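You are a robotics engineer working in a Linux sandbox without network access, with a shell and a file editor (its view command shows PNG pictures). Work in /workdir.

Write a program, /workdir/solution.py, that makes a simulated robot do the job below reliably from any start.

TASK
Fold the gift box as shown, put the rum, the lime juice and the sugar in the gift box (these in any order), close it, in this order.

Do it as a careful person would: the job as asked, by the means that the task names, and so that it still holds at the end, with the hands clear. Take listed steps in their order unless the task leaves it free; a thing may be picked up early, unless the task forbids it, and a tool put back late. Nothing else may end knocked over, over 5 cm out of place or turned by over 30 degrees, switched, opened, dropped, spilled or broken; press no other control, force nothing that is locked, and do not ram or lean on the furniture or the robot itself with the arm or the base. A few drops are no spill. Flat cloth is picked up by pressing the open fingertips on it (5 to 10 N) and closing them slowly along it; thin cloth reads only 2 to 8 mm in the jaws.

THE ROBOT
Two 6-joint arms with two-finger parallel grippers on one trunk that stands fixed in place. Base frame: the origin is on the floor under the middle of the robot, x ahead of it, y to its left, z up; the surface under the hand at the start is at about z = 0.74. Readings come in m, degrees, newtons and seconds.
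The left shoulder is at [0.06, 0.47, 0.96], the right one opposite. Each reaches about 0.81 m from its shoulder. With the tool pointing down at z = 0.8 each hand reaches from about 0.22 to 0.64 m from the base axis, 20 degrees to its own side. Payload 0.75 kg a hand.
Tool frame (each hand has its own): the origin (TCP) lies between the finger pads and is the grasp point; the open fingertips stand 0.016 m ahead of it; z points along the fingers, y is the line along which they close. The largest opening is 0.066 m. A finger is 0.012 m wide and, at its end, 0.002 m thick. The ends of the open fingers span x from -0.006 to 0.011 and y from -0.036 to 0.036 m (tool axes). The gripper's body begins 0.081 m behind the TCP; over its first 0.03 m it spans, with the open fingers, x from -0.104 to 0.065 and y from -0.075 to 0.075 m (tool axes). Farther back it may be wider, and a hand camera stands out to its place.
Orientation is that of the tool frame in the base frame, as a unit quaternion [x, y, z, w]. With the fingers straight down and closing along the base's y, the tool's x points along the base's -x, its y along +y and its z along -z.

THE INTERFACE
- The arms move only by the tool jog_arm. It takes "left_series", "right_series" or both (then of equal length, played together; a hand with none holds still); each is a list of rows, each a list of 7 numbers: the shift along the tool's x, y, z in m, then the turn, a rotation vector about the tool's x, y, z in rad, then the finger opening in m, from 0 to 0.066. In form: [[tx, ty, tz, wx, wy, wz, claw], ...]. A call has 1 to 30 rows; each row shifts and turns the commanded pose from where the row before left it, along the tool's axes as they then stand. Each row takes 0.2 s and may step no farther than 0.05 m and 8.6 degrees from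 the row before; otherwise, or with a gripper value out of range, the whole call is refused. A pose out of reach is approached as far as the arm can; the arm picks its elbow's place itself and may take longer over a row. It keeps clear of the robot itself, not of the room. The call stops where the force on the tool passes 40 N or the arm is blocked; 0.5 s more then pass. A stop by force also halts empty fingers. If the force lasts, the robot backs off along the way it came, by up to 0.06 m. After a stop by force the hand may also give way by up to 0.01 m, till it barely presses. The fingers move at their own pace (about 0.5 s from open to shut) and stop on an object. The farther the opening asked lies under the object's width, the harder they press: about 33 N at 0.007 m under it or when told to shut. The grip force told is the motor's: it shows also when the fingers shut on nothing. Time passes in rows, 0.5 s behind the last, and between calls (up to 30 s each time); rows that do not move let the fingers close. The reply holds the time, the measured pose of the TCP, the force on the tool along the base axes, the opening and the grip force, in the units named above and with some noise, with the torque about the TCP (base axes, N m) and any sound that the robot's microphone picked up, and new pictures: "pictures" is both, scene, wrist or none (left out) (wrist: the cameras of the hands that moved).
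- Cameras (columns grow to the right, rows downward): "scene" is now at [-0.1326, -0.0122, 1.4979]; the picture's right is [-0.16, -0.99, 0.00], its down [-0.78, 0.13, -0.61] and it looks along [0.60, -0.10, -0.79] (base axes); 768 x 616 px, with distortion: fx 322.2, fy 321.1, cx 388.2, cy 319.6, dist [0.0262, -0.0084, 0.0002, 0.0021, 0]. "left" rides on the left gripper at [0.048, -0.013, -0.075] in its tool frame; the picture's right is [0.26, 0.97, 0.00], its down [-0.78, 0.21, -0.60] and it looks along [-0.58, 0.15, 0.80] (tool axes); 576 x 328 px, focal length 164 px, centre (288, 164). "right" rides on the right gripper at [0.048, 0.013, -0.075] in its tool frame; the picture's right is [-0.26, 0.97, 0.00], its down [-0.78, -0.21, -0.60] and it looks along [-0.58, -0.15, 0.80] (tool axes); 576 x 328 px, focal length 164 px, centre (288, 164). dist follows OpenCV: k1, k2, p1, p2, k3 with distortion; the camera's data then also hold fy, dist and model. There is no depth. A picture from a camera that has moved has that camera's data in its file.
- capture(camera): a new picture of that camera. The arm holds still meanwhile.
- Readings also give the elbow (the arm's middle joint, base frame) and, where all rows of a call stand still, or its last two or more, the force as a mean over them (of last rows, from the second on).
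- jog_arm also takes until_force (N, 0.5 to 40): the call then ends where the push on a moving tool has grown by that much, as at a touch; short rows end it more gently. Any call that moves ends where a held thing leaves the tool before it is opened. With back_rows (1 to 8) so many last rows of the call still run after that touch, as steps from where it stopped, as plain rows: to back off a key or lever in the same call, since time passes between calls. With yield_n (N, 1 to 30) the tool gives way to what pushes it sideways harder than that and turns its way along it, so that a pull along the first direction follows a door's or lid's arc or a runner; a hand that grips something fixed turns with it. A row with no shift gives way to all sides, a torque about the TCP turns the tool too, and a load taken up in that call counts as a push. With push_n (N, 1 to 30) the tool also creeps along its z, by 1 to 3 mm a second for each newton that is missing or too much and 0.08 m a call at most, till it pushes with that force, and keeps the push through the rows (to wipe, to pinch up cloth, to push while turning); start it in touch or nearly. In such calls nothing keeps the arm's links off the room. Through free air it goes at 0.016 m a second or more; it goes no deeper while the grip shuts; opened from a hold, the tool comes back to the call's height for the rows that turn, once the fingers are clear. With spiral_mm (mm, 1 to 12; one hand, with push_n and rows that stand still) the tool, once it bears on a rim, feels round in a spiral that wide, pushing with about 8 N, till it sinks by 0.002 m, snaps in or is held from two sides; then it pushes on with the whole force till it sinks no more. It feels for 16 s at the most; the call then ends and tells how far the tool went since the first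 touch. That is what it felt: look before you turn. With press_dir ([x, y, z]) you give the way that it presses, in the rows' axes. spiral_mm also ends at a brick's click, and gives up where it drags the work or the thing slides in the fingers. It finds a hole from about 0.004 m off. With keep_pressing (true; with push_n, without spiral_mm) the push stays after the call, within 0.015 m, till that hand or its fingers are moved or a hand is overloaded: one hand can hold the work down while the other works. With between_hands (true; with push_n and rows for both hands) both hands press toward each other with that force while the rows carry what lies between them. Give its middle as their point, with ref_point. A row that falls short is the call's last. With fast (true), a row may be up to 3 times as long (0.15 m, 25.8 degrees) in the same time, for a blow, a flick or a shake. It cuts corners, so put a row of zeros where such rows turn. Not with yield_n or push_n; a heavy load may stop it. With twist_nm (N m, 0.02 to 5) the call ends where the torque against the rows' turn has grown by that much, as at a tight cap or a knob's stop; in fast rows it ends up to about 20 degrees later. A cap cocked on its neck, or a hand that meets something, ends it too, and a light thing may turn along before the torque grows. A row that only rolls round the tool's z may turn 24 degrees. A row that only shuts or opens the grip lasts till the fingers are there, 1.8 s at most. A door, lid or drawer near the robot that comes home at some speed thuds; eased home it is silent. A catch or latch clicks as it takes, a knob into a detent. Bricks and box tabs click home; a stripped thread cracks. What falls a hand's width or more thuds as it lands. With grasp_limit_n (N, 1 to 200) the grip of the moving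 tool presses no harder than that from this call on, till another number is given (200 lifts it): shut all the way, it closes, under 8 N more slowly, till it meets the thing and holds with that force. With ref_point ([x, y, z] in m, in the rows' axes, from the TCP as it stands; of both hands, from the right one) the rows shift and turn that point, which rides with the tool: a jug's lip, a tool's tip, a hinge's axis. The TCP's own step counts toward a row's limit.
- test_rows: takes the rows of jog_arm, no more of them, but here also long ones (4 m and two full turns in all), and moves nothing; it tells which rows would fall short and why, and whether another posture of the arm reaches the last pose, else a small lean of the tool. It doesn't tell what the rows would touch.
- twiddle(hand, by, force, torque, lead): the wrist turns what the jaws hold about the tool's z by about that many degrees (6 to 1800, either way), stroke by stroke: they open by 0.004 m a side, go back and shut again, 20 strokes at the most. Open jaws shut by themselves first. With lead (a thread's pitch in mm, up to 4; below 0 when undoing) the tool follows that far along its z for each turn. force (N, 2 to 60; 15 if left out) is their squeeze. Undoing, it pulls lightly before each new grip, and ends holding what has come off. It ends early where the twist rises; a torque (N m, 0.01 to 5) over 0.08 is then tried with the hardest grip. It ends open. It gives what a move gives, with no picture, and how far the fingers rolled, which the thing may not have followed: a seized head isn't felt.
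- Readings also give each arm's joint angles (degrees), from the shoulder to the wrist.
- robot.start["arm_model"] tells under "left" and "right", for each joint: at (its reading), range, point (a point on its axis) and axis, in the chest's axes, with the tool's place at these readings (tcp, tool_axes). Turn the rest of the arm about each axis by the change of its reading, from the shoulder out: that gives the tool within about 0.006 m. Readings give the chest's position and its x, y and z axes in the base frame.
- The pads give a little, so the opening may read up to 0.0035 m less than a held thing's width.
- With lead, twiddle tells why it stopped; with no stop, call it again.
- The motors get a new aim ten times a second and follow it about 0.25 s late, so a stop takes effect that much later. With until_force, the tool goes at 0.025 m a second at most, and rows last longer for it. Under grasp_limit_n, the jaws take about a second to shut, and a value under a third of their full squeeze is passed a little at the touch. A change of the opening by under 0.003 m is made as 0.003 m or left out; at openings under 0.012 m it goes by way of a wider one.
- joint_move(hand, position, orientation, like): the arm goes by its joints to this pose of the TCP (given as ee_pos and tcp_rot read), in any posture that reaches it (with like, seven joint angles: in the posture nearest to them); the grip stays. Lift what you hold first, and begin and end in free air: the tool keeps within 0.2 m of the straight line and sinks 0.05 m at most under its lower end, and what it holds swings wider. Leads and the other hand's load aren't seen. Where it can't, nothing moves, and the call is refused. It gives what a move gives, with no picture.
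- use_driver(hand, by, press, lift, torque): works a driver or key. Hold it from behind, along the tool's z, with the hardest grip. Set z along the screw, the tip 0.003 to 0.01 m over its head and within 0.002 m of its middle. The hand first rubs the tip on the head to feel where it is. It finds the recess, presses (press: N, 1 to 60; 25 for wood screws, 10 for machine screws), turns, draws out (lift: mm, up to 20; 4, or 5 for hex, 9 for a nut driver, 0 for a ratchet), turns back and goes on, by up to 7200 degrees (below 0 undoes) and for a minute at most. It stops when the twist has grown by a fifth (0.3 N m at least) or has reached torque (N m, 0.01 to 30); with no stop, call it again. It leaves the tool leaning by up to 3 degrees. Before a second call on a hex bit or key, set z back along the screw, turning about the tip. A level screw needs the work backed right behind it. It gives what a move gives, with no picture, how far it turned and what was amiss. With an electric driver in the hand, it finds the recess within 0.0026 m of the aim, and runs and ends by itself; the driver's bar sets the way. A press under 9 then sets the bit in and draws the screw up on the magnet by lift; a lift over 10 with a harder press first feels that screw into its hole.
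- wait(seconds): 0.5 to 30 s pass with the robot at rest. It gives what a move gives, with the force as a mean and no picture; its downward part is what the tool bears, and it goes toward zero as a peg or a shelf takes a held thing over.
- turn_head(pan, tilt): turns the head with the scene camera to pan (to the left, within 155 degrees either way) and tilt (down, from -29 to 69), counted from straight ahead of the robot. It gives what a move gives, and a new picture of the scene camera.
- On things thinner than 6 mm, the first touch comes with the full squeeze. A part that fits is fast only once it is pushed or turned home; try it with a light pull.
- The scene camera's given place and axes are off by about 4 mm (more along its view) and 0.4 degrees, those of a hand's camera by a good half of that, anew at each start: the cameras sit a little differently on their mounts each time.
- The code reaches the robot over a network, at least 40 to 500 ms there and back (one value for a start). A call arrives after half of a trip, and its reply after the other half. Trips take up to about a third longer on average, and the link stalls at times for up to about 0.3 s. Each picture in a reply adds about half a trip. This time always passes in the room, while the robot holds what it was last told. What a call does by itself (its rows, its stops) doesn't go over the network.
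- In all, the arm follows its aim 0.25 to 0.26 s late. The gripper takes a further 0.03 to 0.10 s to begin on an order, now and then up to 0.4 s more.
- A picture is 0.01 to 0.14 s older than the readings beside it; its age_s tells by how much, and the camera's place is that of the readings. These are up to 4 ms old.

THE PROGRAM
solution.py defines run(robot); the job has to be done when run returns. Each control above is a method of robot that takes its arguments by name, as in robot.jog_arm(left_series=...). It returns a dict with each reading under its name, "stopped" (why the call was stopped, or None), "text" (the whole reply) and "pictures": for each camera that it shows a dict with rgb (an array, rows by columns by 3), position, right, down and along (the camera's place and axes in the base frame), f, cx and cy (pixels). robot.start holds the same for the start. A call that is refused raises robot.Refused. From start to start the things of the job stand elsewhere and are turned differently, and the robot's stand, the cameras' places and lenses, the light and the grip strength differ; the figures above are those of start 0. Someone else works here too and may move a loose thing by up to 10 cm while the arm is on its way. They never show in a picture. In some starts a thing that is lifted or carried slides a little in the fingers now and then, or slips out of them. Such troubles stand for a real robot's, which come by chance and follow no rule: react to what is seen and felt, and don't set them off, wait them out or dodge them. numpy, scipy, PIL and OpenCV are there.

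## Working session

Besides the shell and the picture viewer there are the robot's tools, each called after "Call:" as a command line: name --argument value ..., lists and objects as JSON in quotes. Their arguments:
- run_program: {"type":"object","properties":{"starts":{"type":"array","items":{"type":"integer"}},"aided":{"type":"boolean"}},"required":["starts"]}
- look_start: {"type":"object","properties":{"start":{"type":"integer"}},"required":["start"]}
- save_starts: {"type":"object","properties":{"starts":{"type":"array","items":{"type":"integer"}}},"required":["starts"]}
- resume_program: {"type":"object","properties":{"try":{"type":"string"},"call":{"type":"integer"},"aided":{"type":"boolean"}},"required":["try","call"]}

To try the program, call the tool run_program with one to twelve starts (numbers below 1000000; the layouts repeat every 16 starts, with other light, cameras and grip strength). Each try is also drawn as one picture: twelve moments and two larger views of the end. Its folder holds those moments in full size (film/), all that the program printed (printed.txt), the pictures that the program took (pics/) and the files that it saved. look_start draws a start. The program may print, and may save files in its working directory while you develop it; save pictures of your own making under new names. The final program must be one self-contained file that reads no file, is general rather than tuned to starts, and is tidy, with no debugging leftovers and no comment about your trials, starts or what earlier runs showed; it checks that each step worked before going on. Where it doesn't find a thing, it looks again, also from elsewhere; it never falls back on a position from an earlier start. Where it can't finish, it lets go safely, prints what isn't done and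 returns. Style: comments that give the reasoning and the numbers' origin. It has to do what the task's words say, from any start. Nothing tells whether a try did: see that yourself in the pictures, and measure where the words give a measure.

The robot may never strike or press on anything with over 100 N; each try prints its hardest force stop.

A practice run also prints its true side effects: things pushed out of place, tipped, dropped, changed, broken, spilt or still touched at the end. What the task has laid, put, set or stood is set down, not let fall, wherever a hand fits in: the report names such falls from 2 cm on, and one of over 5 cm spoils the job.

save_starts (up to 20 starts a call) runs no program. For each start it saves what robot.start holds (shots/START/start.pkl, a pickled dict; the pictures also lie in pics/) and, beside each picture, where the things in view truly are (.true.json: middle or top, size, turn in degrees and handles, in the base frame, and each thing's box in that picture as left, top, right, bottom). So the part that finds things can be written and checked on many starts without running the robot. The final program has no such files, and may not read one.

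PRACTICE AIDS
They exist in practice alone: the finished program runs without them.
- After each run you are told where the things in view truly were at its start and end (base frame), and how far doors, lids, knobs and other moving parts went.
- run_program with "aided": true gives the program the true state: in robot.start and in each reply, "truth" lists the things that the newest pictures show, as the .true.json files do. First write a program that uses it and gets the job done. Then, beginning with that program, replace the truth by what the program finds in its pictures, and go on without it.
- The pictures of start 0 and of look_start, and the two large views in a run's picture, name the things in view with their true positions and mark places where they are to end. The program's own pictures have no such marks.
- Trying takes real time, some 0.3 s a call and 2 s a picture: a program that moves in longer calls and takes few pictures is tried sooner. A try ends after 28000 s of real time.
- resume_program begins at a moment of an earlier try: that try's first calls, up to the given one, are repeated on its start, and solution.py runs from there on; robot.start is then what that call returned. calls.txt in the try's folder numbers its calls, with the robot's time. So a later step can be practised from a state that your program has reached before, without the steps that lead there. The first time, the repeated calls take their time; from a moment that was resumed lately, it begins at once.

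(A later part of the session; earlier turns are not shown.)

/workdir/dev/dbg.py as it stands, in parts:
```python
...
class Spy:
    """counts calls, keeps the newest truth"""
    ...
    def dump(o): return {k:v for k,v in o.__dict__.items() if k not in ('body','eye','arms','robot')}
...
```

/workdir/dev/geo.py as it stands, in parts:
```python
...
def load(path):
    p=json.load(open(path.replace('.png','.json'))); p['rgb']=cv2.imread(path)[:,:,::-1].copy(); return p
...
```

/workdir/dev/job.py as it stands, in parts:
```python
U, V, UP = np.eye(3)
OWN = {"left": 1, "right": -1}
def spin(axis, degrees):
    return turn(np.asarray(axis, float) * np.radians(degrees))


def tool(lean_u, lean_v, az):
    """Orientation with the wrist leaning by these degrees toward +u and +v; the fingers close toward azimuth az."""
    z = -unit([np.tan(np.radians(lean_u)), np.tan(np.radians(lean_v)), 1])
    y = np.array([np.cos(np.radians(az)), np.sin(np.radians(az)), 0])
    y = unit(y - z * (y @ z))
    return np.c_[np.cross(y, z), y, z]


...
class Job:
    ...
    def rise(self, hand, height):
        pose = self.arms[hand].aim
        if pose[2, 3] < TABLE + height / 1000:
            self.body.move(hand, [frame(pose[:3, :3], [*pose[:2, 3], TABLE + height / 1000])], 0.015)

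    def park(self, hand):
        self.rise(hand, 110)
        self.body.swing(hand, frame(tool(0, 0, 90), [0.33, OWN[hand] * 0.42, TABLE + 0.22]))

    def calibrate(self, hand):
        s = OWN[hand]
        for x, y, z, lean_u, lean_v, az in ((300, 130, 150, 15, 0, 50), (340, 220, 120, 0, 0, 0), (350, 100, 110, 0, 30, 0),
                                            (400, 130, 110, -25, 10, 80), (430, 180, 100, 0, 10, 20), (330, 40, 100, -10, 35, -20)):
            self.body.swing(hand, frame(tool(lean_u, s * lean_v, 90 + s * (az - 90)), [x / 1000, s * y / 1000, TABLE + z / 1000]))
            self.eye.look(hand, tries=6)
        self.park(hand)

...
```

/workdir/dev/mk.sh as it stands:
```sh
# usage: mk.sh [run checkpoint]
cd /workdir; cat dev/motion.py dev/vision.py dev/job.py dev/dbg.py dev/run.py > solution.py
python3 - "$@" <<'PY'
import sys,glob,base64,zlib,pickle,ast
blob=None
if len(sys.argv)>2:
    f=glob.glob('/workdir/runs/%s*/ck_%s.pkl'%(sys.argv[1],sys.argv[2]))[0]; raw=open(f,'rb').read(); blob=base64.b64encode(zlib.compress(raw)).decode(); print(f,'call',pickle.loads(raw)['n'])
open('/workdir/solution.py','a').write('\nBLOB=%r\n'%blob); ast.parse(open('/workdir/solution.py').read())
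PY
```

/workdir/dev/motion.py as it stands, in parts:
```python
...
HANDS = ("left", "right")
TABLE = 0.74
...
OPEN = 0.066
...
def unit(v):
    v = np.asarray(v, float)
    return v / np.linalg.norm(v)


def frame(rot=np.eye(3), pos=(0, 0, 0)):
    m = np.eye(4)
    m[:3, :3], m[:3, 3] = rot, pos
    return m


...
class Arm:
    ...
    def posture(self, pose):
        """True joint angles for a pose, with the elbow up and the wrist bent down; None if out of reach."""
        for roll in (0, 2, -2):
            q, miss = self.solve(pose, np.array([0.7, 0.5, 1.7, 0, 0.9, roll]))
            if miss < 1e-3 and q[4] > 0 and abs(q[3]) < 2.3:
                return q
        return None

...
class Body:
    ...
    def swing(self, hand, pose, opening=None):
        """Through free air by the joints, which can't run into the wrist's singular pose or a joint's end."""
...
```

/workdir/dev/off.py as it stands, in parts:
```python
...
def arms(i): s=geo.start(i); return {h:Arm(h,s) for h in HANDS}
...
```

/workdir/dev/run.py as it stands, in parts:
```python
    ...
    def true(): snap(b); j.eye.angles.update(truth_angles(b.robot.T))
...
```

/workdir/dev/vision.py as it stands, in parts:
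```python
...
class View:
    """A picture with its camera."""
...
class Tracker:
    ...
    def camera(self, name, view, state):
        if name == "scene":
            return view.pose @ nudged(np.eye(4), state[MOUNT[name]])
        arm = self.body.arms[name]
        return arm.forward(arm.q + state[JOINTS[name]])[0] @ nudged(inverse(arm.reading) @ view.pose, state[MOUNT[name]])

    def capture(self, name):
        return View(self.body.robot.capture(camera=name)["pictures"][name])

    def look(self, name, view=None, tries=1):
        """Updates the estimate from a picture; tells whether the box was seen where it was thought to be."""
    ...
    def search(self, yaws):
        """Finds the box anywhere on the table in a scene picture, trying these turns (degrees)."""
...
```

```bash
cd /workdir; ls shots/9 shots/9/pics; python3 -c "
from PIL import Image
import glob
W=Image.new('RGB',(4*480,4*270))
for i in range(16):
    f=glob.glob('shots/%d/pics/*scene.png'%i)[0]
    W.paste(Image.open(f).convert('RGB').crop((60,130,700,490)).resize((480,270),Image.LANCZOS),(480*(i%4),270*(i//4)))
W.save('/tmp/a.png')"; python3 -c "
import json,glob
for i in range(16):
    T={}
    for f in glob.glob('/workdir/shots/%d/pics/*.true.json'%i):
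        t=json.load(open(f)); t=t['things'] if isinstance(t,dict) else t
        T.update({x['name']:x for x in t})
    print(i,[ (n,[round(c,3) for c in (x.get('centre') or x.get('top'))][:2],round(x.get('yaw',0))) for n,x in T.items() if not n.startswith('gift box ')])
"
```

```text
shots/9:
pics
start.pkl

shots/9/pics:
000_left.json
000_left.png
000_left.true.json
000_right.json
000_right.png
000_right.true.json
000_scene.json
000_scene.png
000_scene.true.json
0 [('gift box', [0.375, -0.069], -167), ('rum', [0.313, 0.324], 140), ('lime juice', [0.274, -0.44], -178), ('sugar', [0.512, -0.509], -35)]
1 [('gift box', [0.311, 0.087], -170), ('rum', [0.401, 0.343], 69), ('lime juice', [0.532, -0.341], 23), ('sugar', [0.294, -0.395], 91)]
2 [('gift box', [0.467, 0.046], -170), ('rum', [0.461, 0.421], 130), ('lime juice', [0.501, -0.428], -160), ('sugar', [0.352, -0.358], 93)]
3 [('gift box', [0.406, 0.18], -170), ('rum', [0.437, 0.473], 61), ('lime juice', [0.546, -0.368], 36), ('sugar', [0.319, -0.218], -130)]
4 [('gift box', [0.354, 0.116], -160), ('rum', [0.667, 0.346], 132), ('lime juice', [0.549, -0.358], 116), ('sugar', [0.424, -0.319], -66)]
5 [('gift box', [0.308, 0.027], 162), ('rum', [0.582, 0.317], -109), ('lime juice', [0.564, -0.332], -9), ('sugar', [0.34, -0.358], -97)]
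6 [('gift box', [0.31, -0.081], 162), ('rum', [0.446, 0.311], 176), ('lime juice', [0.476, -0.393], -163), ('sugar', [0.368, -0.46], -113)]
7 [('gift box', [0.445, 0.128], 160), ('rum', [0.425, 0.418], 18), ('lime juice', [0.71, -0.382], 52), ('sugar', [0.423, -0.338], 54)]
8 [('gift box', [0.431, 0.099], 146), ('rum', [0.298, 0.509], 49), ('lime juice', [0.48, -0.233], -150), ('sugar', [0.364, -0.393], -129)]
9 [('gift box', [0.406, 0.096], 180), ('rum', [0.667, 0.404], 123), ('lime juice', [0.609, -0.444], 69), ('sugar', [0.325, -0.393], -136)]
10 [('gift box', [0.432, 0.045], 157), ('rum', [0.528, 0.478], -114), ('lime juice', [0.513, -0.306], 28), ('sugar', [0.296, -0.397], 179)]
11 [('gift box', [0.338, 0.08], 161), ('rum', [0.363, 0.434], -108), ('lime juice', [0.547, -0.469], -152), ('sugar', [0.403, -0.423], -164)]
12 [('gift box', [0.366, 0.044], 153), ('rum', [0.598, 0.412], -18), ('lime juice', [0.479, -0.361], 154), ('sugar', [0.292, -0.407], 14)]
13 [('gift box', [0.405, 0.076], 163), ('rum', [0.378, 0.393], 42), ('lime juice', [0.505, -0.307], 105), ('sugar', [0.287, -0.418], 164)]
14 [('gift box', [0.34, 0.096], -155), ('rum', [0.304, 0.4], -36), ('lime juice', [0.56, -0.338], 31), ('sugar', [0.362, -0.371], 12)]
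15 [('gift box', [0.399, 0.014], 157), ('rum', [0.544, 0.342], 46), ('lime juice', [0.417, -0.416], 27), ('sugar', [0.387, -0.548], 169)]
```

View /tmp/a.png

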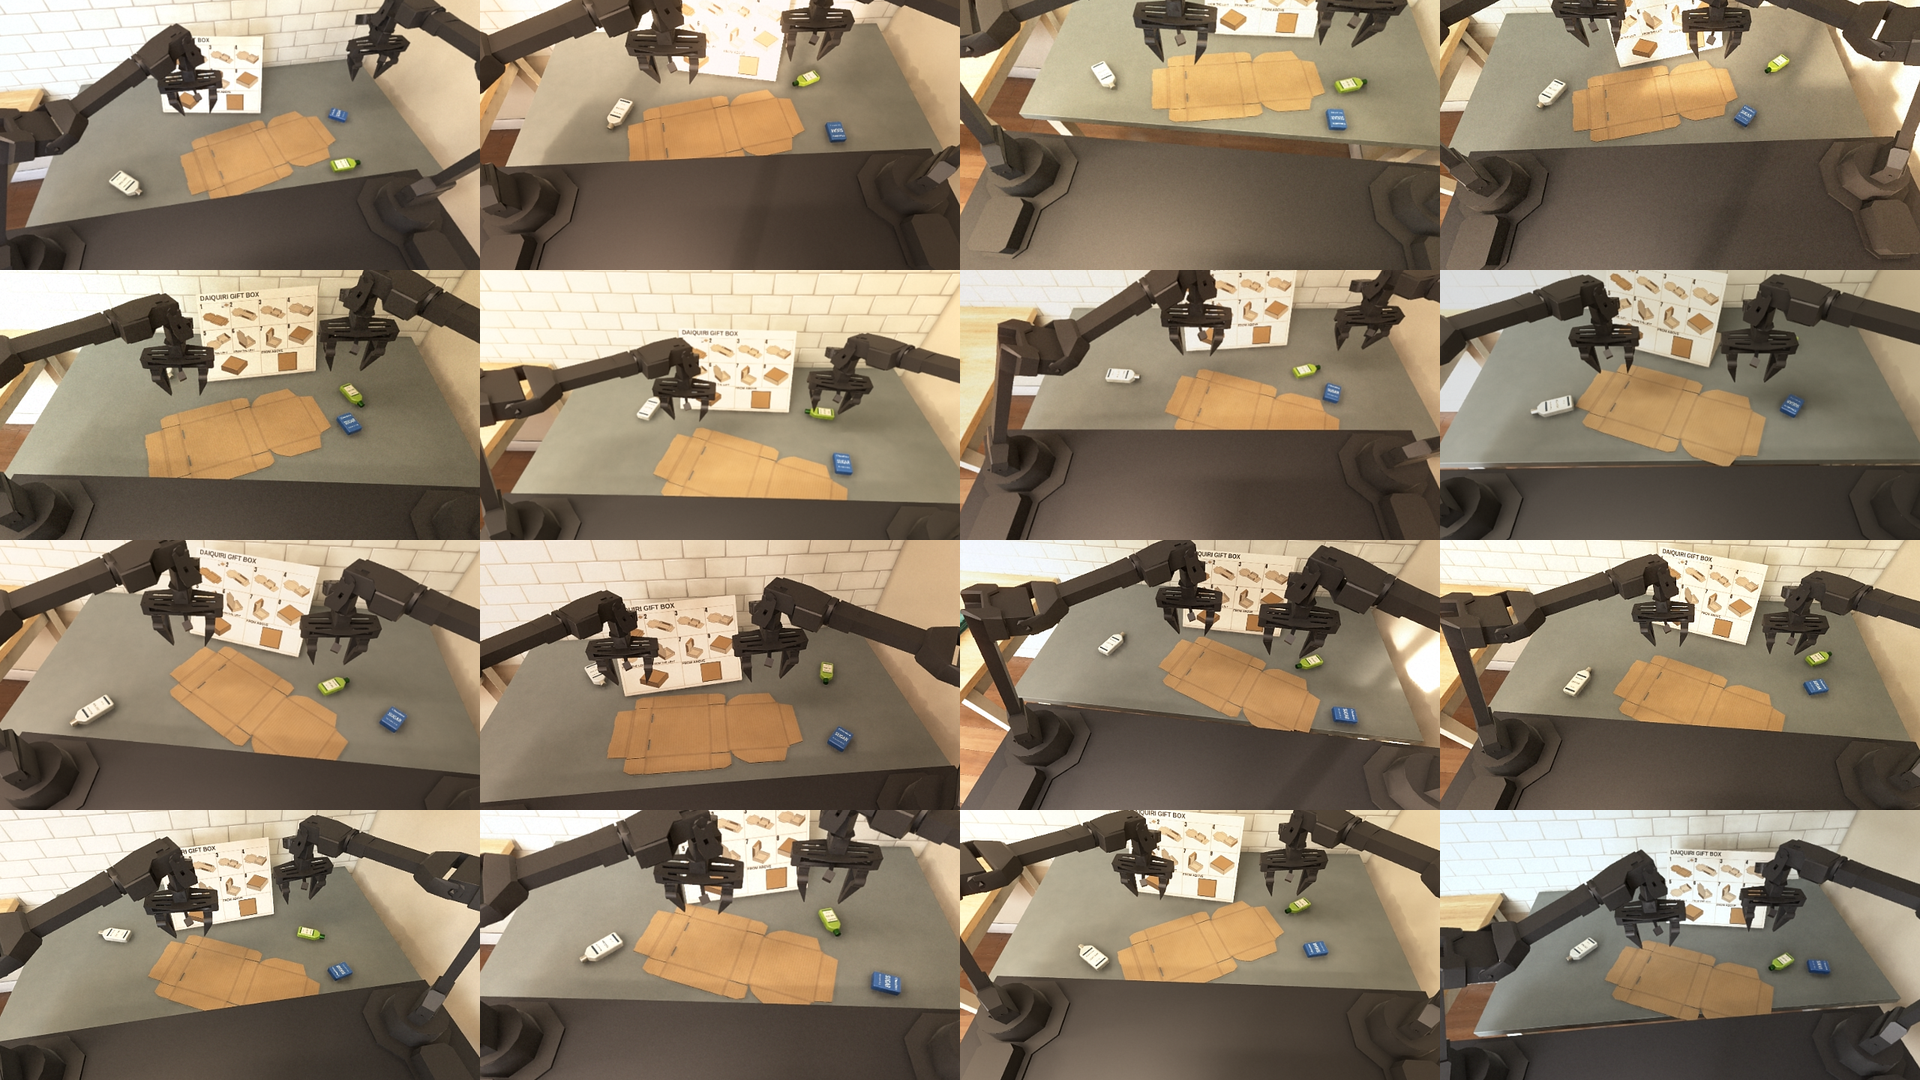

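```bash
cd /workdir; ls runs/047* runs/049*; cat > dev/run.py <<'E'
def run(robot):
    global TRUE_ANGLES
    TRUE_ANGLES=False
    r=Spy(robot); j=Job(r); b=j.body; data=[]
    def keep(tag,name):
        pic=r.capture(camera=name)['pictures'][name]; v=View(pic)
        data.append(dict(tag=tag,name=name,pic=pic,camera=j.eye.camera(name,v,j.eye.state),T=dict(r.T),fresh=list(r.fresh),tip={h:a.pose for h,a in j.arms.items()}))
    try:
        for h in HANDS: j.park(h)
        print('search',j.eye.search(range(-44,45,4)))
        for h in HANDS: j.calibrate(h)
        j.eye.look('scene'); keep('scene','scene')
        for n in ('rum','lime juice','sugar'):
            if n not in r.T: print('unseen',n); continue
            t=r.T[n]; c=np.array([*t['centre'][:2],TABLE]); h='left' if c[1]>0 else 'right'; arm=j.arms[h]
            out=unit((c-[0.06,OWN[h]*0.47,0])*[1,1,0]); got=None
            for lean in (0,10,20,30,40):
                for az in (t['yaw'],t['yaw']+180):
                    for s in (1,-1):
                        rot=tool(0,0,az); rot=spin(rot[:,1],s*lean)@rot
                        qs=[arm.posture(frame(rot,c+UP*z)) for z in (0.005,0.11)]
                        if got is None and all(q is not None and abs(q[5])<2.0 for q in qs): got=rot
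            if got is None: print('no reach',n); continue
            for z in (0.11,0.05):
                b.swing(h,frame(got,c+UP*z),OPEN); keep(n,h)
            j.rise(h,110)
        for h in HANDS: j.park(h)
    except Stop as e: print(e)
    pickle.dump(data,open('data.pkl','wb'))
E
sh dev/mk.sh
```

```text
runs/047_start9:
calls.txt
film
film.png
looks.pkl
pics
printed.txt
solution.py

runs/049_start9:
calls.txt
ck_ears.pkl
ck_front.pkl
ck_side2.pkl
film
film.png
looks.pkl
pics
printed.txt
solution.py
```

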